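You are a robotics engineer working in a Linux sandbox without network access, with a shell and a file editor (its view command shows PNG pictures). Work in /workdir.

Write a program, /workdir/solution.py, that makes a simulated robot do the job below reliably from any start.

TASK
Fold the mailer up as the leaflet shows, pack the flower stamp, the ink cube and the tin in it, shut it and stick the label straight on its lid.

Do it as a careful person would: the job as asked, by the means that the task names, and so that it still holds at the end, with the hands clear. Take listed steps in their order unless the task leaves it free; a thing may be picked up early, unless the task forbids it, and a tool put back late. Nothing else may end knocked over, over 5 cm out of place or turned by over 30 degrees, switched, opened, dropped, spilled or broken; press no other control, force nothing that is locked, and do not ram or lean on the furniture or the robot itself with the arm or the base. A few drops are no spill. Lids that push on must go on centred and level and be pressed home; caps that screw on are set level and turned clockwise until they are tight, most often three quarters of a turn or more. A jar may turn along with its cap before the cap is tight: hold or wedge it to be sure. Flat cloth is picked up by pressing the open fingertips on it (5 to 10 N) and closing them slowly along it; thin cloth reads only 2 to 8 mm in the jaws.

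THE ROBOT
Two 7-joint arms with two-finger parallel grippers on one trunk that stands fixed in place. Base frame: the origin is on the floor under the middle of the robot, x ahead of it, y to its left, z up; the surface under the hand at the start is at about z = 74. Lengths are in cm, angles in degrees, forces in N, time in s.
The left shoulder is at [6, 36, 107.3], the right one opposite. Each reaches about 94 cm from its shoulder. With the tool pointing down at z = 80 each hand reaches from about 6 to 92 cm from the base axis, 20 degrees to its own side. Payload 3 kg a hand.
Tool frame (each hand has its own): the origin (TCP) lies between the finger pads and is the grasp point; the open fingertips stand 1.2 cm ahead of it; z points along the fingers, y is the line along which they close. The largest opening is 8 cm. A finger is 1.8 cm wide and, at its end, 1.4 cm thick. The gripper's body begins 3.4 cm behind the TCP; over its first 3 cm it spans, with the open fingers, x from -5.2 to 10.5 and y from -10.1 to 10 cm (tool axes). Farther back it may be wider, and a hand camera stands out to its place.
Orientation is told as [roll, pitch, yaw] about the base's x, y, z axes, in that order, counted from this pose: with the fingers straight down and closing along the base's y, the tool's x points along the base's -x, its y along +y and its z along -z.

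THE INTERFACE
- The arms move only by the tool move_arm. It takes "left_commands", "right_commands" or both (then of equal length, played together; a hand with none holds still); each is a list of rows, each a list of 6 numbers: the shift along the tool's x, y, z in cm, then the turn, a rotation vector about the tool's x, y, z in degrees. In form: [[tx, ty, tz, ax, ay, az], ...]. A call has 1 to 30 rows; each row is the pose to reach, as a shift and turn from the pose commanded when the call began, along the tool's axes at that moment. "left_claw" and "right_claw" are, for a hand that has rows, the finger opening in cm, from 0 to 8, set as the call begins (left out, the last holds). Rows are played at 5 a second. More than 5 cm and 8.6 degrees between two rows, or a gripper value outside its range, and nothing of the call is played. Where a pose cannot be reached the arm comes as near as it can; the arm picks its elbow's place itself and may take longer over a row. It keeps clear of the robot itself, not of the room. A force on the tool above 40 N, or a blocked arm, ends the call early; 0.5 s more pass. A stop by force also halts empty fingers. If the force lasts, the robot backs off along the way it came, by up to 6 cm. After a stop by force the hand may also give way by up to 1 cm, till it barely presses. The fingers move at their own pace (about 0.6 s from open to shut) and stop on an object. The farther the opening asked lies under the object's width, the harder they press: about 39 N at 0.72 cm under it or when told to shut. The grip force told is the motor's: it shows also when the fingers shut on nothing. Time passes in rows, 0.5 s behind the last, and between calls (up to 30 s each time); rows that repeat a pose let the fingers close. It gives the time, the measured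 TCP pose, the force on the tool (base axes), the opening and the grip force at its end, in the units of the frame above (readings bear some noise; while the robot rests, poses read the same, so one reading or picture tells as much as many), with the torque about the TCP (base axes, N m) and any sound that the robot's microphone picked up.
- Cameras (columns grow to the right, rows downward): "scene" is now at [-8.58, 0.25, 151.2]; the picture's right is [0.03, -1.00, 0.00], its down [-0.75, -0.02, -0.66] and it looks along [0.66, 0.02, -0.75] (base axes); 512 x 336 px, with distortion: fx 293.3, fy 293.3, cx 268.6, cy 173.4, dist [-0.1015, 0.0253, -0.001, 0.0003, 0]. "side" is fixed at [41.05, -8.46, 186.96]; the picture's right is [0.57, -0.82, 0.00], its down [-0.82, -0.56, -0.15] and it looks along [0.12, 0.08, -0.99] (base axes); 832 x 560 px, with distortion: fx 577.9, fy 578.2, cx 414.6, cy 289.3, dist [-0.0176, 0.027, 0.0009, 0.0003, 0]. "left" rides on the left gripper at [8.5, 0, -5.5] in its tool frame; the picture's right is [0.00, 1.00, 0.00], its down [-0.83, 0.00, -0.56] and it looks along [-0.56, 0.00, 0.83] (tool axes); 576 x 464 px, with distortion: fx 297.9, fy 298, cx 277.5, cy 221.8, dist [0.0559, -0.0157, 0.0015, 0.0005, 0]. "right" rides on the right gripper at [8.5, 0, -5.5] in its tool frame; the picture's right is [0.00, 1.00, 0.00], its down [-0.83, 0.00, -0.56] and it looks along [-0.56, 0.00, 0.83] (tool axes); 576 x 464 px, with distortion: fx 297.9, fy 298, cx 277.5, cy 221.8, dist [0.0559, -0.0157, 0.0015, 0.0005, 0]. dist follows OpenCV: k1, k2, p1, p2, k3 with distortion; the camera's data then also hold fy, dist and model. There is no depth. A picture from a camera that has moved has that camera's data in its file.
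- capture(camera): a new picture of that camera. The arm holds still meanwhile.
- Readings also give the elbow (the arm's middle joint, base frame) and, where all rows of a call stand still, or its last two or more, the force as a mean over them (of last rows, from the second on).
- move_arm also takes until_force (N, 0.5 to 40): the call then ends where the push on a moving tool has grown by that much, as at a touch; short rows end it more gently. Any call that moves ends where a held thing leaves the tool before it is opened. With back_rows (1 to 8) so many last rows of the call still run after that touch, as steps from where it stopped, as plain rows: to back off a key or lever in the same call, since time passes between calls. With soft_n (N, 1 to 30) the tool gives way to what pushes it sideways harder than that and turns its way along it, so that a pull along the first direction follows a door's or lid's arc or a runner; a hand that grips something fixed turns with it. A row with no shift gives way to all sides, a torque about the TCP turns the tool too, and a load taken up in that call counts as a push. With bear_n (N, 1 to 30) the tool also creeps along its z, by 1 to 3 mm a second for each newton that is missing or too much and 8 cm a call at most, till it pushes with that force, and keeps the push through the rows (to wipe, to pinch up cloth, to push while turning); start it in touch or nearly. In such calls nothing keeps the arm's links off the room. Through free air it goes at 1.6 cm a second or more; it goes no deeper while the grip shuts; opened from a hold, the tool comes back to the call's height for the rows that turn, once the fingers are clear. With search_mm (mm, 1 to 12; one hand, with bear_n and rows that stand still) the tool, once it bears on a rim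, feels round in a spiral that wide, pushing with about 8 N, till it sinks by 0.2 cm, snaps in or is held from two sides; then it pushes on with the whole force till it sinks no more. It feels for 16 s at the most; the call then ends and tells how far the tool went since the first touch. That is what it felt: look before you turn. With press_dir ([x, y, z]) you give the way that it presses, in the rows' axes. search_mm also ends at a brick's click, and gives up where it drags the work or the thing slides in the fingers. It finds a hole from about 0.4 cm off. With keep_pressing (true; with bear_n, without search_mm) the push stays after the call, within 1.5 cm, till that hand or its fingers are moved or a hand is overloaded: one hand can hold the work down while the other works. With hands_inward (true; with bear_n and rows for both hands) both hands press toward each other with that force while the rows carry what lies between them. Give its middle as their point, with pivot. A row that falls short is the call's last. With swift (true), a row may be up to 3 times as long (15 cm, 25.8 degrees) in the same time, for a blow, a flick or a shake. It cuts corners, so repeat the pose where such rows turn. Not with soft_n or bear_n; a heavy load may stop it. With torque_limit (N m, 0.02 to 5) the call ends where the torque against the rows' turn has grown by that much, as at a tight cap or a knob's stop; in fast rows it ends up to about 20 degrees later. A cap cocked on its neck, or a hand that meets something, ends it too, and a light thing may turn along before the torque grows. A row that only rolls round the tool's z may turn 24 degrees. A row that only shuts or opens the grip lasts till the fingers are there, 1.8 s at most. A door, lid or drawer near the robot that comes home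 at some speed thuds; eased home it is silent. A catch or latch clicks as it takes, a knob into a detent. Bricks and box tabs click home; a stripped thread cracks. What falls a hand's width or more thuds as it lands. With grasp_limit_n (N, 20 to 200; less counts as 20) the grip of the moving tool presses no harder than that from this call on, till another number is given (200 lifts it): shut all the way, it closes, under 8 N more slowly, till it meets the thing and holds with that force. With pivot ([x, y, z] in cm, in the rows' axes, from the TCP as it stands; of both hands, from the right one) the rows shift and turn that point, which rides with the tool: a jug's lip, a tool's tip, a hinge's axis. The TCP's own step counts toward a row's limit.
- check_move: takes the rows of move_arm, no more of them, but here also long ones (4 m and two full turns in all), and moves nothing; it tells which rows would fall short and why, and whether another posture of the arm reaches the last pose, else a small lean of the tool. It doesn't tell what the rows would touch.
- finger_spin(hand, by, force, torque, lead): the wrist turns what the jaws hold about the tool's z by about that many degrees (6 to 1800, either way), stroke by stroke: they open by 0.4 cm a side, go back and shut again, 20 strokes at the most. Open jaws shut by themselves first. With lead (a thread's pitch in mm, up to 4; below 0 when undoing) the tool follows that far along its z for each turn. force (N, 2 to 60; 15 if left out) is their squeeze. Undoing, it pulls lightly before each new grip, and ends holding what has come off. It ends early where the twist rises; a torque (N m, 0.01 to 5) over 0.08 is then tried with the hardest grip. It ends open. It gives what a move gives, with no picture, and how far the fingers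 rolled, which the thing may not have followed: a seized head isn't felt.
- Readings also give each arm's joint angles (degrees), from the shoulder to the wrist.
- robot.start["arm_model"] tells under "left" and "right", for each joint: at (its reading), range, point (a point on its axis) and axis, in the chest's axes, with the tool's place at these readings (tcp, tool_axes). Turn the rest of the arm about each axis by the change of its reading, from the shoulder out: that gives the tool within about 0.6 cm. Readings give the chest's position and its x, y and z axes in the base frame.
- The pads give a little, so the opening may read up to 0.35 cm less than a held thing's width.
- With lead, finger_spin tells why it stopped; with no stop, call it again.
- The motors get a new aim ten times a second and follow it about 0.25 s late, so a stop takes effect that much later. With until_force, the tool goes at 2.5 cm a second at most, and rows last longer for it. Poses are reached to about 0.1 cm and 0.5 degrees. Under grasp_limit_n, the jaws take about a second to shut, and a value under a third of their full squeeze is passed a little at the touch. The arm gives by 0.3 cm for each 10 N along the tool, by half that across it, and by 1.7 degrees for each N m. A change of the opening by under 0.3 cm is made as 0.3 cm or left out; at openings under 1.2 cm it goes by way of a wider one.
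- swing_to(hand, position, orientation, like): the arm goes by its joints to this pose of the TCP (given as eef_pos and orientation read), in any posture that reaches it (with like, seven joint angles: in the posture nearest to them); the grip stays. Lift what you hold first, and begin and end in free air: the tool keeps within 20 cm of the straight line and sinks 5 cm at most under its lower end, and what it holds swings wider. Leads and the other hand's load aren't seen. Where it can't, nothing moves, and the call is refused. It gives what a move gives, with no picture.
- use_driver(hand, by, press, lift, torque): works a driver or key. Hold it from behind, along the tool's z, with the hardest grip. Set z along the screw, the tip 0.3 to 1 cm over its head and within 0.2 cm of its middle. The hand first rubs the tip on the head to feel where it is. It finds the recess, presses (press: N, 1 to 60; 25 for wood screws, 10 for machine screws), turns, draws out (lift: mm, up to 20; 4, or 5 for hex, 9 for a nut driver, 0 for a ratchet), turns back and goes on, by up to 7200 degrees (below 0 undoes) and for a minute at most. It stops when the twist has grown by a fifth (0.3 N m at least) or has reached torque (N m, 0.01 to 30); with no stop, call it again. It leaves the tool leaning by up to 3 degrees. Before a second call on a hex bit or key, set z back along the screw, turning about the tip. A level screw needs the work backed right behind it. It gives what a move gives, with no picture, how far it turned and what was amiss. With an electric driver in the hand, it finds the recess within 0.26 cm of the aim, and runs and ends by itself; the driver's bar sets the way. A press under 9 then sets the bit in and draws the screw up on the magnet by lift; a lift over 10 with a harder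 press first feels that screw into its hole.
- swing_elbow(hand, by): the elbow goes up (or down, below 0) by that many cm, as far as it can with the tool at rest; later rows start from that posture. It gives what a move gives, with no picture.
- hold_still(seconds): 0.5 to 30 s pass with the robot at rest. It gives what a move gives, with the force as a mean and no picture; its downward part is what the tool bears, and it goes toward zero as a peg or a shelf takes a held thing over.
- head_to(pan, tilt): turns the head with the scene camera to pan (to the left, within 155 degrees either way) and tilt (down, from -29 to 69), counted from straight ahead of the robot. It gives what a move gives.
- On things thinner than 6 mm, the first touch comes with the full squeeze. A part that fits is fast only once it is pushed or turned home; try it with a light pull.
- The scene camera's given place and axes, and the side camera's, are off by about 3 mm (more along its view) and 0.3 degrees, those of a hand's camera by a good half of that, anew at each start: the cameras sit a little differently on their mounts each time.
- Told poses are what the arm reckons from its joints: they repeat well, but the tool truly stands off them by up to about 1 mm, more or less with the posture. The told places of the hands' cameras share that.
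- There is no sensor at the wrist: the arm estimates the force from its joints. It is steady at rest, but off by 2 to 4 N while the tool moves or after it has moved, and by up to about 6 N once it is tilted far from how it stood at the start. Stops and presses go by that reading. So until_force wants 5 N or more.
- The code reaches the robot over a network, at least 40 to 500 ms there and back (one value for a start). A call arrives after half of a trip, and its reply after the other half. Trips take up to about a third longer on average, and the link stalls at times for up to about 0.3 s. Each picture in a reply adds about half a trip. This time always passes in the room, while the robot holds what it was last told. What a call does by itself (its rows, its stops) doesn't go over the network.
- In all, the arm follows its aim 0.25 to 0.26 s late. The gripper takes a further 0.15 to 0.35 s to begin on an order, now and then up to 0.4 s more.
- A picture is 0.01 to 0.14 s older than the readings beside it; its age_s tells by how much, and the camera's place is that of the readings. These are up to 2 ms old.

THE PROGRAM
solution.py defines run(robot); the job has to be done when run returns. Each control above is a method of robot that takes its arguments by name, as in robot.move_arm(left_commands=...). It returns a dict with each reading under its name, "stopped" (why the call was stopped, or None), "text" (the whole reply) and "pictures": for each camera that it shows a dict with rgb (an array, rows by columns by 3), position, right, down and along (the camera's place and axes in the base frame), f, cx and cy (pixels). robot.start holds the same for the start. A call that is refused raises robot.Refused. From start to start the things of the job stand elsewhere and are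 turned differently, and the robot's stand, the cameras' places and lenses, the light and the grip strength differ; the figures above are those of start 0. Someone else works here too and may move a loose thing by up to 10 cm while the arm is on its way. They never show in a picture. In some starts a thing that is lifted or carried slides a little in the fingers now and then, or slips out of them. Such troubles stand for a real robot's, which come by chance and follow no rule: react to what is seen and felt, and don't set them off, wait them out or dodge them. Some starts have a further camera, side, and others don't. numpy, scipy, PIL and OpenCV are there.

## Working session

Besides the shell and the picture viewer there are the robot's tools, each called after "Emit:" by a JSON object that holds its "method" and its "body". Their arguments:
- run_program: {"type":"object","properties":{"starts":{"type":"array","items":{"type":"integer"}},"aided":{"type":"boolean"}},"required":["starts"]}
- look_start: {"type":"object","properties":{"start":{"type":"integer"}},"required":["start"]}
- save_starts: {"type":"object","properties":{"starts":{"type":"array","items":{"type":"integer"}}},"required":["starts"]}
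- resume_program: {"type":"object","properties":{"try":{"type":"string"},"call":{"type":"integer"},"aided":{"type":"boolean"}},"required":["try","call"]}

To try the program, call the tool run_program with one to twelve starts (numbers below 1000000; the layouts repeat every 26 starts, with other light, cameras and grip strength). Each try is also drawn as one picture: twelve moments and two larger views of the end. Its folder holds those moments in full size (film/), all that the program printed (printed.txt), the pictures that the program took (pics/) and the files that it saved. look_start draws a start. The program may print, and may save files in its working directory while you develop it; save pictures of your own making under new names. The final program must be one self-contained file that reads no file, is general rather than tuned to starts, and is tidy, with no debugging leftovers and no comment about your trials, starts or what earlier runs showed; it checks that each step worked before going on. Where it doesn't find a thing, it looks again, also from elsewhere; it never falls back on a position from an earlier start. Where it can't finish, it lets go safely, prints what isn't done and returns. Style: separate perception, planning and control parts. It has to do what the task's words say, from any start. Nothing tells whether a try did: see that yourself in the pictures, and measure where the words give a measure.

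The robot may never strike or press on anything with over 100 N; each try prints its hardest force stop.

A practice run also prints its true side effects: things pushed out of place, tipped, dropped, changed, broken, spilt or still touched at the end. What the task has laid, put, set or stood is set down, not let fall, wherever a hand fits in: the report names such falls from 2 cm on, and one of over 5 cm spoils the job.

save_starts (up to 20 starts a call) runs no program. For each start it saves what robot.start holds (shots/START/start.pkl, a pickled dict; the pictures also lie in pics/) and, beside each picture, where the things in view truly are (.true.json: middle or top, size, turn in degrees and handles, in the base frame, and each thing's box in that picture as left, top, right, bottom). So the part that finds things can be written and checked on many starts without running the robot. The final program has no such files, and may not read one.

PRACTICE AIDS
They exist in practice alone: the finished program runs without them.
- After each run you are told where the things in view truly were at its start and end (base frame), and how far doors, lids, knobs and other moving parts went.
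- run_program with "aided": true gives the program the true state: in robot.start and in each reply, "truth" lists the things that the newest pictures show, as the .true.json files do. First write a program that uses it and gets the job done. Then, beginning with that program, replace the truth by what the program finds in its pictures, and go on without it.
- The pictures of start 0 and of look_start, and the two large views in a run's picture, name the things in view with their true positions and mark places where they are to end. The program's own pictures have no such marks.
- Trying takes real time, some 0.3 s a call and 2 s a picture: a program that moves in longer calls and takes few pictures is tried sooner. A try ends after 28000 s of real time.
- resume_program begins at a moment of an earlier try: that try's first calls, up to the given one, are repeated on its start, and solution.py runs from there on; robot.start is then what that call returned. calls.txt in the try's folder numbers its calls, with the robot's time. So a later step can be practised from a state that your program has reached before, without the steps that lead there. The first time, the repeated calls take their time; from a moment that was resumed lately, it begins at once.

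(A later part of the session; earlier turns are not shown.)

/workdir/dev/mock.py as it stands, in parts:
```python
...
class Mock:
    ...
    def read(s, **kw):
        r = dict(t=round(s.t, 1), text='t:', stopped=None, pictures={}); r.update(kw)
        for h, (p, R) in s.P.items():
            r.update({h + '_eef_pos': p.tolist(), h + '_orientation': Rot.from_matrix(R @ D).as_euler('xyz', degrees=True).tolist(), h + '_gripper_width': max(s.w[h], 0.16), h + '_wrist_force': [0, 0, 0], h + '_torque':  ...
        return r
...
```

```bash
cd /workdir && cat src/c_ctrl.py src/z_run.py src/d_truth.py
```

```text
# ---------------------------------------------------------------------------
# Control: the arms
# ---------------------------------------------------------------------------

class Arms:
    """Both arms, moved through poses given in the base frame."""

    def __init__(self, robot):
        self.robot = robot
        self.reading = robot.start
        self.calls = 0  #DEV
        self.clicks = 0
        self.adrift = set()     # hands whose aim was read under load, and is to be read anew in free air
        self.pressing = {}      # hand -> the force with which it holds the work down
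        self.aim = {hand: self.pose(hand) for hand in OUTWARD}

    def pose(self, hand):
        R = Rotation.from_euler('xyz', self.reading[f'{hand}_orientation'], degrees=True).as_matrix()
        return Pose(self.reading[f'{hand}_eef_pos'], R @ TOOL_DOWN)

    def opening(self, hand):
        return self.reading[f'{hand}_gripper_width']

    def gripping(self, hand):
        return self.reading[f'{hand}_finger_force'] > 10

    def force(self, hand):
        return np.array(self.reading[f'{hand}_wrist_force'])

    def move(self, ways, claws=None, step=4.5, swing=8.0, loaded=False, **options):
        """Plays hand -> list of poses, the n-th poses of both hands reached together. Ends early, and returns why,
        at a touch that was asked for ('touch', or 'knock' if it was hard) or, `loaded`, where the load is 'lost'."""
        count = max(len(way) for way in ways.values())
        goals = [{hand: way[min(k, len(way) - 1)] for hand, way in ways.items()} for k in range(count)]
        rows, jolts = self._rows(goals, step, swing), 0
        for hand in ways:
            self.pressing.pop(hand, None)
        while rows:
            done, stop = self._play(rows[:30], claws or {}, options)
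            if stop in ('touch', 'knock') or (stop == 'lost' and loaded):
                return stop
            jolts += stop is not None
            if stop == 'short' or jolts > 2:
                raise Trouble('a move was cut short')
            if stop == 'jolt':
                for hand, force in list(self.pressing.items()):
                    self.hold_down(hand, force)
            rows = self._rows(rows[done:], min(step, 2.5), swing) if stop else rows[done:]
        return None

    def _rows(self, goals, step, swing):
        rows, now = [], dict(self.aim)
        for goal in goals:
            n = max(rows_needed(now[hand], goal[hand], hand, step, swing) for hand in goal)
            rows += [{hand: between(now[hand], goal[hand], (i + 1) / n, hand) for hand in goal} for i in range(n)]
            now.update(goal)
        return rows

    def _play(self, rows, claws, options):
        """One call. Returns how many rows are done, and what stopped it, if anything."""
        call = dict(options)
        for hand in rows[0]:
            shifts = [self.aim[hand].inverse() @ row[hand] for row in rows]
            call[f'{hand}_commands'] = [[*map(float, s.p), *map(float, Rotation.from_matrix(s.R).as_rotvec(degrees=True))]
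                                        for s in shifts]
            if hand in claws:
                call[f'{hand}_claw'] = float(claws[hand])
        self.reading = self.robot.move_arm(**call)
        self.calls += 1  #DEV
        text, stopped = self.reading['text'], self.reading['stopped']
        extra = [l for l in text.split('\n') if not l.startswith(('t:', 'left_', 'right_', 'chest', 'head pan', 'left joints allow', 'right joints allow', 'stops so far', 'hardest press')) and 'as was asked' not in l]  #DEV
        extra += [l for l in text.split('\n') if l not in extra and any(w in l.lower() for w in ('click', 'sound', 'hear', 'thud'))]  #DEV
        if extra: print('   >>', self.reading['t'], f'c{self.calls}', [e.replace('the force on the tool passed its limit at', '').replace('(the readings are from after the stop)', '').replace('the commanded pose is now the measured one', '')[:170] for e in extra])  #DEV
        self.clicks += sum(line.count('click') for line in text.splitlines() if line.startswith('heard'))
        short = 'out of reach' in text
        for hand in rows[0]:
            far = np.linalg.norm(rows[-1][hand].p - self.aim[hand].p) > 2
            self.aim[hand] = rows[-1][hand]
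            if stopped or short or 'bear_n' in options:
                self.aim[hand] = self.pose(hand)
                self.adrift.add(hand)
            elif hand in self.adrift and far and np.linalg.norm(self.force(hand)) < 6:
                self.aim[hand] = self.pose(hand)
                self.adrift.remove(hand)
            e = self.aim[hand].inverse() @ self.pose(hand); a = np.degrees(Rotation.from_matrix(e.R).magnitude())  #DEV
            if (np.linalg.norm(e.p) > 0.3 or a > 1.5) and np.linalg.norm(self.force(hand)) < 6 and hand not in self.adrift: print(f'   off {hand[0]} c{self.calls}', self.pose(hand).p - self.aim[hand].p, f'{a:.1f}', np.int32(self.reading[hand + '_joint angles']))  #DEV
        if short or not stopped:
            return len(rows), 'short' if short else None
        row = re.search(r'stopped in row (\d+)', text)
        done = min(int(row.group(1)) if row else len(rows), len(rows)) - 1
        if 'left the tool' in text:
            return done, 'lost'
        if 'until_force' in options:
            return done, 'knock' if 'passed its limit' in text else 'touch'
        return done, 'jolt'

    def go(self, hand, *poses, claw=None, **options):
        return self.move({hand: list(poses)}, None if claw is None else {hand: claw}, **options)

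    def shift(self, hand, v, **options):
        return self.go(hand, self.aim[hand].shifted(v), **options)

    def grip(self, hand, opening, **options):
        self.go(hand, self.aim[hand], claw=opening, **options)

    def swing(self, hand, pose, like):
        """Goes to a pose in free air, in the posture nearest to these joint angles. Returns whether it could."""
        angles = Rotation.from_matrix(pose.R @ TOOL_DOWN).as_euler('xyz', degrees=True)
        try:
            self.reading = self.robot.swing_to(hand=hand, position=pose.p.tolist(), orientation=angles.tolist(),
                                               like=[float(angle) for angle in like])
        except self.robot.Refused:
            print('   refused', traceback.format_exc()[-300:])  #DEV
            return False
        self.calls += 1  #DEV
        print('   swung', self.reading['t'], self.reading['stopped'], self.reading[hand + '_joint angles'])  #DEV
        self.aim[hand] = self.pose(hand)
        return not self.reading['stopped']

    def picture(self, camera):
        reply = self.robot.capture(camera=camera)
        self.calls += 1; self.shot = reply  #DEV
        return reply['pictures'][camera]

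    def turn_head(self, pan, tilt):
        self.reading = self.robot.head_to(pan=pan, tilt=tilt)
        self.calls += 1  #DEV

    def wait(self, seconds):
        self.reading = self.robot.hold_still(seconds=seconds)
        self.calls += 1  #DEV

    def straighten(self, hand):
        """In free air with the fingers down, brings an arm that has wound itself up back to its plain posture."""
        if 12 < abs(self.reading[f'{hand}_joint angles'][4]) < 90:
            before = np.int32(self.reading[hand + '_joint angles'])  #DEV
            self.reading = self.robot.swing_elbow(hand=hand, by=20)
            self.calls += 1; print('   elbow', hand[0], before, np.int32(self.reading[hand + '_joint angles']), self.pose(hand).p - self.aim[hand].p)  #DEV
        pose, joints = self.aim[hand], self.reading[f'{hand}_joint angles']
        if abs(joints[2]) > 60 or abs(joints[4]) > 40:
            toward = -OUTWARD[hand] * heading(pose.p[:2] - SHOULDER[hand])
            self.swing(hand, pose, (toward, -5, 0, 140, 0, 45, toward + OUTWARD[hand] * lean_and_yaw(pose.R, hand)[1]))

    def touch_down(self, hand, depth=1.4):
        """From a centimetre over a surface, lowers the hand ever more slowly. Returns whether it touched."""
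        over, drops = self.aim[hand], [0.3, 0.5, 0.65, *np.arange(0.75, depth, 0.04)]
        for _ in range(3):
            stop = self.go(hand, *[over.shifted(-drop * Z) for drop in drops], until_force=5)
            if stop != 'knock':
                return stop is not None
            self.go(hand, over)     # the hand has given way, so its height tells nothing
        raise Trouble(f'the {hand} hand could not touch down gently')

    def bear(self, hand, force, rows, **options):
        """Pushes straight down with that force for so many rows."""
        down = [float(v) for v in self.aim[hand].R.T @ -Z]
        self.go(hand, *[self.aim[hand]] * rows, bear_n=force, press_dir=down, **options)

    def hold_down(self, hand, force):
        self.aim[hand] = self.pose(hand)
        self.bear(hand, force, 4, keep_pressing=True)
        self.pressing[hand] = force

    def press_down(self, hand, force):
        """Lowers the fingertips onto what lies a centimetre under them and leaves them pressing."""
        if not self.touch_down(hand, 1.8):
            raise Trouble(f'the {hand} hand felt nothing under it')
        self.hold_down(hand, force)

    def lift_off(self, hand):
        self.shift(hand, 3 * Z)
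        self.aim[hand] = self.pose(hand)


def run(robot):
    job = Job(robot)
    if job.mock(): robot.job, robot.outlines = job, mailer_outlines
    try:
        stages = STAGES[None]
        m = robot.T['mailer'] if job.mock() else things(robot.start).get('mailer')
        for n, c in CENTRES.items():
            if m and np.hypot(*np.subtract(m['centre'][:2], c[:2])) < 0.3 and abs(m['yaw'] - c[2]) < 2: stages = STAGES.get(n, stages)
        for stage in stages:
            job.mock() or print('==', stage[:30], 'call', job.arms.calls)
            job.mock() or job.save(stage)
            exec(stage[1:], globals(), dict(job=job)) if stage[0] == '!' else eval('job.' + stage + ('' if stage.endswith(')') else '()'))
    except Exception:
        job.report()
    job.mock() or print('== end call', job.arms.calls)


NAMES = {'front wall': 'front', 'back wall': 'back', 'lid': 'lid', 'tuck flap': 'tuck'}
for _h in ('left', 'right'):
    for _a, _b in (('outer wall', 'outer'), ('wall top', 'top'), ('inner wall', 'inner'), ('front ear', 'front ear'), ('back ear', 'back ear'), ('lid wing', 'wing')): NAMES[f'{_h} {_a}'] = f'{_h} {_b}'
def things(r):
    t = r.get('truth') or []
    if isinstance(t, dict): t = t['things']
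    return {x['name']: x for x in t}
def short(n): return {'front': 'F', 'back': 'B'}.get(n) or (n if ' ' not in n else n[0].upper() + ''.join(w[0] for w in n.split()[1:]))
class Dev:
    seen = {}
    def mock(self): return type(self.arms.robot).__name__ in ('Mock', 'Rec')
    def true_box(self):
        m = self.arms.robot.T['mailer'] if self.mock() else things(self.arms.reading)['mailer']
        return flat_pose(*m['centre'][:2], 74, m['yaw'])
    def true_item(self, name):
        if not self.mock():
            for t in (things(self.arms.robot.start), things(self.arms.reading)): self.known = {**getattr(self, 'known', {}), **t}
        t = self.arms.robot.T[name] if self.mock() else self.known[name]
        return flat_pose(*t['centre'][:2], t['centre'][2] if name == 'label' else t.get('foot_top_z', (0, 74.9))[1], t['yaw'])
    def true_angles(self):
        for n, t in things(self.arms.reading).items():
            if n[7:] in NAMES: self.seen[NAMES[n[7:]]] = t['now']
        return self.seen
    def trace(self, tag, hand=None):
        if self.mock(): self.arms.robot.tag = tag; return
        r = self.arms.reading; T = things(r); m = T.get('mailer'); self.true_angles()
        guess = ''
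        for n, k, sg in (('front wall', 'front ear', -1), ('back wall', 'back ear', 1)):
            for h in ('right', 'left'):
                e = T.get(f'mailer {h} {k}')
                if m and e and 'mailer ' + n not in T and abs(e['now']) < 4:
                    q = flat_pose(*m['centre'], m['yaw']).inverse() @ e['centre']; guess += f" {n[0]}~{np.degrees(np.arctan2(q[2], sg * q[1] - DEPTH)):.0f}"; break
        if m and T.get('mailer tuck flap', {}).get('now', 0) > 15:
            P = flat_pose(*m['centre'][:2], 74, m['yaw']).inverse(); guess += ' tk' + str((P @ T['mailer tuck flap']['centre'])[1:]) + (f" tip{(P @ (self.arms.pose(hand) @ vec(0, -SIDE[hand] * THICK, TIP)))[1:]}" if hand else '')
        if getattr(self, 'items', 0): guess = ' '.join(f"{n[:3]}{(self.box.inverse() @ T[n]['centre']).round(1)}/{T[n]['tilt']}/{wrapped(T[n]['yaw'] - self.box.yaw):.0f}" for n in ('tin', 'ink cube', 'flower stamp', 'label') if n in T and n in self.items); m = None; T = {}
        print(f"{r['t']:.0f} {tag}:{guess}", m and f"({m['centre'][0]},{m['centre'][1]},{m['centre'][2] - 74:.1f} {m['yaw']:.0f} {m['tilt']})", ' '.join(f"{short(v)}={T['mailer ' + k]['now']:.0f}" for k, v in NAMES.items() if 'mailer ' + k in T and abs(T['mailer ' + k]['now']) > 1.5),
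              *([] if hand is None else [f"| {hand[0]} p={(self.box.inverse() @ self.arms.pose(hand)).p} F={(self.box.R.T @ self.arms.force(hand)).round(1)} w={self.arms.opening(hand)}" + (f" H={self.arms.force(OTHER[hand])[2]:.0f}" if abs(self.arms.force(OTHER[hand])[2]) > 4 else '') + f" q={np.array(r[hand + '_joint angles']).astype(int)}"]))
    def report(self):
        print('   TROUBLE', [l.strip().split(', in ')[-1] if 'line' in l else l for l in traceback.format_exc().split('\n') if 'line' in l or 'Error' in l or 'Trouble:' in l], [np.int32(self.arms.reading[k + "_joint angles"]).tolist() for k in ("left", "right")])
    shots = 0
    def keep(self, cam):
        r = self.arms.shot; self.shots += 1
        pickle.dump(dict(pic=r['pictures'][cam], truth=r.get('truth'), box=self.box and (self.box.p, self.box.R), angles=dict(self.angles), true_angles=dict(self.seen), correction=(self.correction.p, self.correction.R)), open(f'v{self.shots:02d}_{cam}.pkl', 'wb'))
    def pretend(self):
        self.box = self.true_box(); self.label = self.true_item('label'); self.board = self.true_item('project board')
        self.room = Room(*find_table_span(View(self.arms.robot.start['pictures']['scene'])), self.board, self.label) if 'scene' in self.arms.robot.start.get('pictures', {}) else None
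    def compare(self, free=()):
        T = things(self.arms.shot)
        if 'mailer' not in T: return print('   look', self.shots, self.box.p[:2], f'{self.box.yaw:.1f}', {short(n): round(self.angles[n]) for n in free})
        m = T['mailer']; true = flat_pose(*m['centre'][:2], 74, m['yaw']); e = true.inverse() @ self.box
        for n, t in T.items():
            if n[7:] in NAMES: self.seen[NAMES[n[7:]]] = t['now']
        print('   look', self.shots, 'err', e.p[:2], f'{e.yaw:.1f}', ' '.join(f"{short(n)}={self.angles[n]:.0f}/{self.seen.get(n, -99):.0f}" for n in free))
        if np.linalg.norm(e.p) > 0.45 or abs(e.yaw) > 2: print('   BAD LOOK')
    def compare_item(self, name, item):
        t = things(self.arms.shot).get(name)
        print('   see', self.shots, name, item and (t and ((item.p[:2] - t['centre'][:2]), round(wrapped(item.yaw - t['yaw'], 0, 90), 1)) or item.p), '' if item else t)
    def snap(self, cam, name):
        if self.mock(): return
        self.arms.picture(cam); self.keep(cam); print('   snap', self.shots, name)
    def save(self, stage):
        if self.room is None: return
        f = lambda P: [*P.p.round(3).tolist(), *Rotation.from_matrix(P.R).as_rotvec().round(6).tolist()]
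        open('states.txt', 'a').write(repr((self.arms.calls, stage[:30], dict(box=f(self.box), board=f(self.board), label=f(self.label), correction=f(self.correction), span=(float(self.room.edge), float(self.room.leaflet)), angles={k: round(float(v), 1) for k, v in self.angles.items()}, pressing=self.arms.pressing))) + '\n')
    def restore(self, calls, state):
        g = lambda v: Pose(v[:3], Rotation.from_rotvec(v[3:]).as_matrix())
        self.box, self.board, self.label, self.correction = (g(state[k]) for k in ('box', 'board', 'label', 'correction'))
        self.room = Room(*state['span'], self.board, self.label); self.angles = state['angles']; self.arms.pressing = state['pressing']; self.arms.calls = calls
```

```bash
cd /workdir && cat src/bd_poses.py src/bc_plan.py
```

```text
# ---------------------------------------------------------------------------
# Planning: poses of the hands, in the blank's frame unless they are given a thing's pose
# ---------------------------------------------------------------------------

SIDE = {'left': -1.0, 'right': 1.0}         # along the blank's x, as it lies for the work
EAR_OPENING = 6.0
FLAP = 6.3                                  # from a side flap's edge to the crease that it is lifted round
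LID_TOP = HEIGHT + 0.2
LABEL_LEAN = 52                             # as flat as the table lets the hand lie
LABEL_X = 2.0                               # the leaflet shows the label this far right of the lid's middle
PEEL_BAR = -1.35                            # where the label leaves the feeder, from the label's middle
Item = namedtuple('Item', 'width height period place')      # period: degrees between two grips that are alike
ITEMS = {'flower stamp': Item(5.0, 1.8, 180, (2.2, -2.6)),
         'ink cube': Item(3.4, 1.8, 90, (-3.1, -2.6)),
         'tin': Item(4.4, 1.7, 10, (-0.8, 1.35))}


def looking(target, camera, height, slant):
    """A pose that high over the target from which the hand camera sees it at that slant."""
    return tool(target + ((height + 5.5) * np.tan(np.radians(slant)) - 8.5) * unit(camera) + height * Z, camera)


def side_views(box):
    """For both hands, a way to where their cameras see the whole mailer."""
    return {hand: [looking(box @ (0, 4, 0), sign * Y, 28, 38)] for hand, sign in OUTWARD.items()}


def waiting_pose(box, hand, like):
    """A pose in free air on the hand's own side of the blank, turned as `like` is."""
    camera = turn(Z, lean_and_yaw(box.R @ like.R, hand)[1]) @ -X
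    place = vec(np.clip(box.p[0], 48, 56), box.p[1] + 29 * OUTWARD[hand], box.p[2] + 22)
    return box.inverse() @ tool(place, camera)


def board_hold(board):
    """Fingertips between the things on the board."""
    spot = max(board @ [(0, y, 1) for y in (-4.2, 4.2)], key=lambda spot: np.linalg.norm(spot[:2] - SHOULDER['left']))
    return tool(spot, max((sign * board.R[:, 1] for sign in (1, -1)), key=lambda v: v @ vec(-0.5, 1, 0)), at=(0, 0, TIP))


def edge_ways(on_edge, length, beyond, floor, last):
    """Three ways for a fingertip that presses on a flat panel's edge: up with that edge, round behind the
    panel when it has sprung back, and over till the panel is folded by `last`."""
    def on_arc(angle, radius, under=0.0):
        a = np.radians(angle)
        return on_edge(radius * np.cos(a) - beyond, floor + radius * np.sin(a) - under)

    up = [on_arc(a, length - np.interp(a, [0, 8, 25, 45, 64], [0.35, 0.35, 0.5, 0.5, 0.35])) for a in steps(0, 64, 4)]
    behind = [on_arc(62, length + 1), on_arc(35, length + 1.5), on_arc(15, length + 1.2), on_arc(15, length + 0.7, 0.9)]
    over = [on_arc(a, np.interp(a, [70, 100], [length, length - 1.2]), np.interp(a, [15, 25, 70, 100], [0.9, 1.2, 1.2, 0]))
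            for a in steps(10, last, 7)]
    return up + up[-1:] * 5, behind, over


def front_lift(box):
    """For the flat blank as it lies: the hand that lifts the front wall, the other hand's hold on the base, and
    on_edge(out, height), which puts the lifting fingertip that far from the crease and that high."""
    worker = 'right' if box.R[1, 1] > -0.05 else 'left'
    outward, ahead, _ = box.R.T @ (OUTWARD[worker] * Y)
    x = 5.0 * np.sign(outward) if abs(outward) > 0.5 else -3.0 * np.sign(box.R[0, 0])
    hold = standing(tool((x - 4.5 * outward, 3.4, 0), Y, (-14 * outward, 30), at=(FINGER, 0, TIP)), 0, CARD + 1)

    def on_edge(out, height):
        lean = np.interp(out, [1.0, 4.0], [17, 0]) * vec(outward, min(1.3 * ahead, 0))
        pose = tool((x, -DEPTH - out, height), -Y, lean, at=(-FINGER, 0, TIP))
        return pose.shifted(-THICK * abs(np.sin(np.radians(lean[0]))) * Z)

    return worker, hold, on_edge


def front_grip(lean):
    """Pinches the front wall and holds it upright."""
    return tool((5.0, -DEPTH, HEIGHT - 1.2), X, (lean, 0))


def carried_base(grip, angle):
    """The grip on the front wall, with the base folded up from the back wall by that angle."""
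    return grip.turned(FRONT_CREASE, X, 0.7 * angle).turned(BACK_CREASE, X, -angle)


def back_hold():
    return standing(tool((-9.0, 11.5, 0), Y, (-3, 33), at=(FINGER, 0, TIP)), 0, CARD + 1)


def flap_hold(hand):
    s = SIDE[hand]
    return standing(tool((s * 17.0, -1.0, 0), s * X, (s * 12, 0), at=(FINGER, 0, TIP)), 5.5, CARD + 1)


def front_push(angle, opening):
    """The outside of a finger against the front wall. Open jaws keep the hand off the back wall."""
    a = np.radians(angle)
    radius, under = np.interp(angle, [70, 100], [FRONT, 5.0]), np.interp(angle, [70, 100], [1.1, 0])
    return tool((4.0, -DEPTH - radius * np.cos(a), radius * np.sin(a) - under + CARD), X, (10, 0),
                at=(0, -opening / 2 - THICK, TIP))


def behind_tuck(angle):
    """Fingers behind the far end of the back wall, lid and tuck flap, while these are still in one plane."""
    a = np.radians(angle)
    return tool((3.0, DEPTH + 23.4 * np.cos(a), 23.4 * np.sin(a) - 2.6), Y, (0, np.interp(angle, [55, 85], [0, 48])),
                at=(-FINGER, 0, TIP))


def back_push(angle):
    point = on_panel({'back': angle}, 'back', 3.0, DEPTH + 5.3, -CARD / 2)
    return tool(point, Y, (0, np.interp(angle, [86, 148], [48, 5])), at=(-FINGER, 0, TIP))


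def ear_push(hand, wall, angle):
    """A finger behind an ear that is folded by `angle`. At the back the hand leans past the lid's wing.
    The finger first slides toward the crease: else it tips the wall over till the ear's edge jams on the flap."""
    s, name = SIDE[hand], f'{hand} {wall} ear'

    def along(*values):
        return np.interp(angle, [-16, 0, 25, 50, 70, 95, 125, 150], values)

    if wall == 'back':
        skew, radius = along(93, 93, 86, 74, 62, 52, 38, 20), along(5.1, 5.1, 4.7, 4.3, 4.2, 4.2, 4.4, 4.6)
        outward, ahead = along(28, 28, 31, 33, 34, 34, 29, 14), along(-5, 1, 3, 0, -2, -3, -6, -10)
    else:
        skew, radius = along(-38, -36, -30, -24, -18, -12, -10, -10), along(4.4, 4.4, 3.8, 3.5, 3.8, 4.3, 4.6, 4.7)
        outward, ahead = along(6, 6, 8, 10, 10, 12, 14, 15), along(-6, -6, -6, -4, -2, 0, 2, 4)
    panel = panel_poses({wall: along(84, 84, 84, 84, 84, 84, 82, 79), name: angle})[name]
    point = panel @ vec(s * (EAR_X + radius), (1 if wall == 'back' else -1) * (DEPTH + 2.4), 0)
    pose = tool((*point[:2], 2.4), turn(Z, s * skew) @ -Y, (s * outward, ahead), at=(0, -s * EAR_OPENING / 2, TIP))
    inward = unit(panel.R[:, 2] * (1, 1, 0))
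    return pose.shifted(-FINGER * abs(inward @ pose.R[:, 0]) * inward)


def behind_wing(hand, angle):
    """A finger behind the lid's flat wing, with the back wall at that angle."""
    s = SIDE[hand]
    point = on_panel({'back': angle}, f'{hand} wing', s * 11.8, 19.5, -CARD / 2)
    return tool(point, s * X, (s * 35, 0), at=(0, -s * 4.0, TIP))


def before_front(hand, gap, height=4.2):
    s = SIDE[hand]
    return tool((s * 7.0, -DEPTH - gap, height), -Y, at=(-FINGER, -s * EAR_OPENING / 2, TIP))


def wall_finger(hand, out, height, opening=0.0, lean=0.0, across=THICK):
    """Jaws across a side wall, with the corner of the fingertips that lies `across` inward of the
    inner pad at that distance from the middle and that height."""
    s = SIDE[hand]
    return tool((s * out, -1.0, height), -Y, (s * lean, 0), at=(0, s * (opening / 2 + across), TIP))


def behind_side(hand, out, height, opening, lean=0.0):
    """Jaws across a side wall, the outer pad against its outside."""
    return wall_finger(hand, out + CARD / 2, height, opening, lean, -opening)


def side_push(hand, angle):
    a = np.radians(angle)
    return behind_side(hand, WIDTH + 5.3 * np.cos(a), 5.3 * np.sin(a), 5.0, 40)


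def inner_grip(hand, angle):
    """Pinches a side's inner wall, with the outer wall raised by that angle (from 4 on)."""
    def inner_wall(outer):
        folds = {f'{hand} outer': outer, f'{hand} top': 6, f'{hand} inner': 80 - 0.8 * (outer - 4)}
        return panel_poses(folds)[f'{hand} inner']

    grip = tool(inner_wall(4) @ vec(SIDE[hand] * (FLAP_EDGE - 1.2), -1.0, CARD / 2), -Y)
    return inner_wall(angle) @ inner_wall(4).inverse() @ grip


def wall_hold(hand):
    """Fingertips over the top of a finished side wall, the hand turned clear of the lid's wing."""
    s = SIDE[hand]
    outward = turn(Z, -s * 15) @ (s * X)
    return tool((s * (WIDTH - 0.235), -3.8, SIDE_TOP + 1), outward, 38 * outward[:2], at=(FINGER, 0, TIP))


def top_at(place, name, board):
    """The point over that place where a thing's top is, standing on the board or on the table."""
    on_board = np.all(abs((board.inverse() @ vec(*place[:2], 0))[:2]) < np.divide(BOARD_SIZE, 2))
    return vec(*place[:2], (BOARD_TOP if on_board else TABLE) + ITEMS[name].height)


def searching_pose(near, box):
    """The left hand's camera over a point, with the hand within reach and clear of the upright lid."""
    pose = looking(near, vec(-0.6, 0.8, 0), 24, 26)
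    return pose.shifted(vec(max(46 - pose.p[0], 0), max(box.p[1] + 22 - pose.p[1], 0), 0))


def item_grip(name, item):
    """The left hand's grip on a thing. Close to its shoulder the arm reaches only with the hand leaning outward."""
    outward = (item.p - (*SHOULDER['left'], 0)) * (1, 1, 0)
    lean = np.clip(2.5 * (31.5 - np.linalg.norm(outward)), 0, 20)
    facing = outward if lean > 0 else vec(-0.8, 0.6, 0)
    camera = max((turn(Z, item.yaw + 90 + a) @ X for a in range(0, 360, ITEMS[name].period)), key=lambda v: v @ facing)
    return tool(item.p - 1.1 * Z, camera, lean * unit(outward)[:2], at=(0, 0, TIP))


def beside_box(height):
    """From here a hand passes in front of the lid's wing into the box."""
    return tool((-25.5, -3.5, height), -Y, at=(0, 0, TIP))


def in_box(name):
    """Holds a thing over its place, as low as the walls let the hand come. At the back it leans off the lid."""
    x, y = ITEMS[name].place
    return tool((x, y, 2.2), -Y, (0, -9), at=(0, 0, TIP)) if y > 0 else tool((x, y, 1.95), -Y, at=(0, 0, TIP))


def over_base(point):
    return abs(point[0]) < WIDTH and abs(point[1]) < DEPTH


def wing_push(hand, angle):
    """A finger behind a wing of the upright lid, which gives way a little."""
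    s, a = SIDE[hand], np.radians(angle)
    give = np.interp(angle, [0, 20, 50, 90, 120, 150], [0, 0.8, 0.6, 0, -0.4, -1.0])
    radius = np.interp(angle, [0, 60, 90, 120], [4.3, 4.3, 4.6, 4.3])
    point = vec(s * (WING_X + radius * np.cos(a)), DEPTH - radius * np.sin(a) - give, HEIGHT + 5.5)
    return tool(point, -Y, (s * 75, 0), at=(FINGER * np.interp(angle, [70, 110], [1, -1]), -s * THICK, TIP))


def on_tuck(hand, lid, tuck, lean, along, across):
    """Shut jaws on the tuck flap, `along` from its crease. The fingertips touch it `across` ahead of their middle."""
    s = SIDE[hand]
    point = on_panel({'back': 90, 'lid': lid, 'tuck': tuck}, 'tuck', s * 3.3, 23.51 + along, -CARD / 2)
    return tool(point, s * X, (0, -lean), at=(0, -s * across, TIP))


def tuck_ways(hand):
    """Four ways. The first tilts the lid, the second brings the fingertips onto the tuck flap's edge, the third
    folds the flap by pushing that edge toward the lid's hinge. The last lowers the lid and leads the flap inside
    the front wall: a finger's tip holds the flap in while its shoulder bears on the crease."""
    creasing = (22, 13, 13), (17, 28, 16), (12, 45, 16), (9, 62, 16), (8, 80, 16), (9, 97, 16)
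    lowering = ((15, 108, 10, 3.9), (20, 112, -5, 3.8), (30, 113, -20, 3.7), (38, 113, -13, 3.6), (46, 114, -7, 3.4),
                (54, 116, -2, 3.2), (60, 116, 0, 3.0), (66, 112, 0, 2.8), (73, 103, 0, 2.7))
    return ([on_tuck(hand, lid, max(lid / 5, 0), 0, TUCK - 1, -THICK) for lid in steps(-21, 27, 6)],
            [on_tuck(hand, 24, 4, 8, TUCK, -0.35)],
            [on_tuck(hand, *fold, TUCK, -0.35) for fold in creasing],
            [on_tuck(hand, *fold, THICK) for fold in lowering])


def on_lid(hand, angle):
    s = SIDE[hand]
    point = on_panel({'back': 90, 'lid': angle}, 'lid', s * 6.6, 20.0, -CARD / 2)
    return tool(point, s * X, (s * 28, 0), at=(FINGER, s * THICK, TIP))


def label_hand(label):
    """The hand that can pinch the label from the front, and its joint angles for that and over the lid."""
    out = -label.R[:, 1]
    if np.linalg.norm((label.p + 19 * out)[:2] - SHOULDER['left']) < 79.5:
        return 'left', (60, 55, -4, 75, -65, 35, 15), (64, 20, -9, 135, -100, 33, 58)
    flipped = wrapped(heading(SHOULDER['right'] - label.p[:2]) - heading(out)) < 3
    pinching = (20, 22, -20, 138, 140, 28, -60) if flipped else (5, 20, 0, 140, -135, 30, -110)
    return 'right', pinching, (47, 19, 3, 138, -105, 35, -123)


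def label_pinch(label, along, height):
    return label @ tool((0, along, height), -X, (0, -LABEL_LEAN), at=(0, 0, TIP))


def label_peel(label, length):
    """Holds the label's free end with that length peeled off the feeder."""
    slope = np.radians(np.interp(length, [0, 2], [38, 52]))
    return label_pinch(label, PEEL_BAR + length - (1.6 + length) * np.cos(slope), (1.6 + length) * np.sin(slope))


def label_laid(height):
    """Holds the label's near end that high over the lid, while its far end stays on its place."""
    reach = np.sqrt(6.7 ** 2 - (1.08 * height) ** 2)
    return tool((LABEL_X, 4.0 - reach, LID_TOP + height), -X, (0, -LABEL_LEAN), at=(0, 0, TIP))


def label_pin(hand):
    return standing(tool((LABEL_X, 2.0, 0), Y, (SIDE[hand] * 8, 20), at=(FINGER, 0, TIP)), 0, LID_TOP + 1)


# ---------------------------------------------------------------------------
# Planning: where the work is done
# ---------------------------------------------------------------------------

BOARD_SHIFT = 3.8           # little enough to leave the board in its place
WORK_YAW = -90.0            # the front wall faces the robot
# Zones (x from, to, y from, to) in the blank's frame that the card or the hands need. The hands pass over
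# the low board, but not over the feeder. The left half is folded at one place, the rest at a second.
BLANK_ZONES = [(-21.5, 21.5, -6, 6), (-14, 14, -12, 22), (-8, 8, 22, 29.5)]
FIRST_LOW_ZONES = BLANK_ZONES + [(-25.3, -21, -2, 6)]
FIRST_HIGH_ZONES = BLANK_ZONES + [(0, 23, -14, 10), (20, 28.3, -1.5, 3)]
SECOND_LOW_ZONES = [(-11, 22, -12, 12)]
SECOND_HIGH_ZONES = [(0, 26, -14, -4), (0, 34, -4, 2.5), (0, 32, 2.5, 12), (0, 19, 12, 16)]
PICKING_ZONES = [(-24.2, 0, -5, 17), (-19.6, 0, -16, 0)]      # a hand that picks here would touch the box
PACKING_ZONES = [(-14, 15, -7, 8)]


def footprint(pose, size):
    ticks = np.linspace(-0.5, 0.5, 9)
    return (pose @ [(size[0] * a, size[1] * b, 0) for a in ticks for b in ticks])[:, :2]


def on_table(stand):
    return flat_pose(stand[0], stand[1], TABLE, stand[2])


def intrusion(zones, stands, points, margin=1.5):
    """For each stand (x, y, yaw) of the blank, how deep the points come into its zones."""
    stands = np.asarray(stands, float)
    dx, dy = (points[:, k] - stands[..., k, None] for k in (0, 1))
    cos, sin = np.cos(np.radians(stands[..., 2:])), np.sin(np.radians(stands[..., 2:]))
    x, y = cos * dx + sin * dy, cos * dy - sin * dx
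    depths = [np.minimum(np.minimum(x - x0, x1 - x), np.minimum(y - y0, y1 - y)).max(axis=-1) for x0, x1, y0, y1 in zones]
    return np.maximum(np.max(depths, axis=0) + margin, 0)


class Room:
    """What stands round the mailer."""

    def __init__(self, edge, leaflet, board, label):
        self.edge, self.leaflet = edge, leaflet
        self.set_board(board)
        self.feeder = footprint(label @ Pose((0, FEEDER_BEHIND - 1, 0)), np.add(FEEDER_SIZE, (0, 2)))

    def set_board(self, board):
        self.board, self.items = footprint(board, BOARD_SIZE), footprint(board, (0, 17))

    def make_room(self, box):
        """The shift of the board, if one is needed, that frees the blank at `box` and leaves most room for the work."""
        def cramped(shift):
            board = self.board + shift[:2]
            overlap = intrusion(BLANK_ZONES, (*box.p[:2], box.yaw), board, margin=0.3)
            return 20 * overlap + self.rated_places(board)[0][1] + 1.5 * shift.any() + max(self.edge - board[:, 0].min(), 0)

        return min([np.zeros(3)] + [turn(Z, a) @ Y * BOARD_SHIFT for a in range(-60, 61, 20)], key=cramped)

    def crowding(self, box):
        return sum(intrusion(BLANK_ZONES, (*box.p[:2], box.yaw), points, 1) ** 2 for points in (self.board, self.feeder))

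    def places(self):
        return [place for place, _ in self.rated_places(self.board)]

    def rated_places(self, board):
        """The two places that leave the hands most room within their reach, each with how cramped it is."""
        grids = np.meshgrid(np.arange(38, 54, 0.5), np.arange(-20, 18, 0.5), (0, -6, -12))
        x, y, skew = (grid.ravel() for grid in grids)
        stands = np.column_stack([x, y, WORK_YAW + skew])

        def over(excess):
            return np.maximum(excess, 0) ** 2

        first = (intrusion(FIRST_LOW_ZONES, stands, board) ** 2 + intrusion(FIRST_HIGH_ZONES, stands, self.feeder) ** 2
                 + 3 * over(41.5 + 0.6 * np.maximum(abs(y) - 8, 0) - x) + 3 * over(x - 49.5 + 0.6 * np.maximum(abs(y + 4) - 7, 0))
                 + 2 * over(self.edge + 7 - x) + over(x + 33 - self.leaflet) + 0.02 * (x - 46) ** 2 + 0.01 * (y + 3) ** 2 + 0.25 * abs(skew))
        second = (intrusion(SECOND_LOW_ZONES, stands, board) ** 2 + intrusion(SECOND_HIGH_ZONES, stands, self.feeder) ** 2
                  + 3 * over(39 + 0.4 * np.maximum(abs(y - 2) - 6, 0) - x) + 3 * over(x - 50) + 3 * over(abs(y - 4) - 12)
                  + 2 * over(self.edge + 7.5 - x) + 0.03 * (x - 47) ** 2 + 0.01 * (y - 1) ** 2 + 0.4 * abs(skew))
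        self.costs = first.min(), second.min()  #DEV
        return [(on_table(stands[cost.argmin()]), cost.min()) for cost in (first, second)]

    def crowds_hand(self, box, thing):
        """Whether a hand that picks this thing up would touch the box, which could be slid away from it."""
        point = thing.p[None, :2]
        cramped = intrusion(PICKING_ZONES, (*box.p[:2], box.yaw), point, margin=0) > 0.5
        return cramped and not self.packing_place(box, point).near(box, 1.5, 4)

    def packing_place(self, box, things):
        """The place near `box` that leaves the hand room to pick things up at these points."""
        stands = np.array([(box.p[0] + dx, box.p[1] + dy, box.yaw) for dx in range(-4, 5) for dy in range(-14, 1)])
        x, y = stands[:, :2].T
        cost = (intrusion(PICKING_ZONES, stands, things, 1) ** 2 + 3 * intrusion(PACKING_ZONES, stands, self.feeder) ** 2
                + 3 * np.maximum(max(self.edge + 7, 44) - x, 0) ** 2 + 0.005 * ((x - box.p[0]) ** 2 + (y - box.p[1]) ** 2))
        return on_table(stands[cost.argmin()])

    def way(self, start, goal):
        """Poses by which the blank is drawn from start to goal without sweeping anything along."""
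        a, b = vec(*start.p[:2], wrapped(start.yaw, goal.yaw)), vec(*goal.p[:2], goal.yaw)
        shifts = np.arange(-12, 12.1, 2)
        stops = np.array([(a + b) / 2 + (dx, dy, share * (b - a)[2])
                          for dx in shifts for dy in shifts for share in (-0.5, -0.25, 0, 0.25, 0.5)])[:, None]
        shares = np.linspace(0.125, 1, 8)[:, None]
        ways = np.concatenate([a + (stops - a) * shares, stops + (b - stops) * shares], axis=1)
        leaflet = np.column_stack([np.full(21, self.leaflet), np.linspace(-30, 30, 21)])
        cost = sum(intrusion(BLANK_ZONES, ways, points) ** 2 for points in (self.board, self.feeder, leaflet)).sum(axis=1)
        cost += (np.maximum(max(self.edge + 7, 40) - ways[..., 0], 0) ** 2).sum(axis=1)
        cost += 0.01 * (((stops[:, 0] - (a + b) / 2) * (1, 1, 0.2)) ** 2).sum(axis=1)
        self.costs += (cost.min(),)  #DEV
        return [on_table(stand) for stand in ways[cost.argmin()]]
```

```bash
cd /workdir && ./build all && python3 -c "import ast;ast.parse(open('solution.py').read())" && cp -r src tmp/src_065
```

```text
(no output)
```

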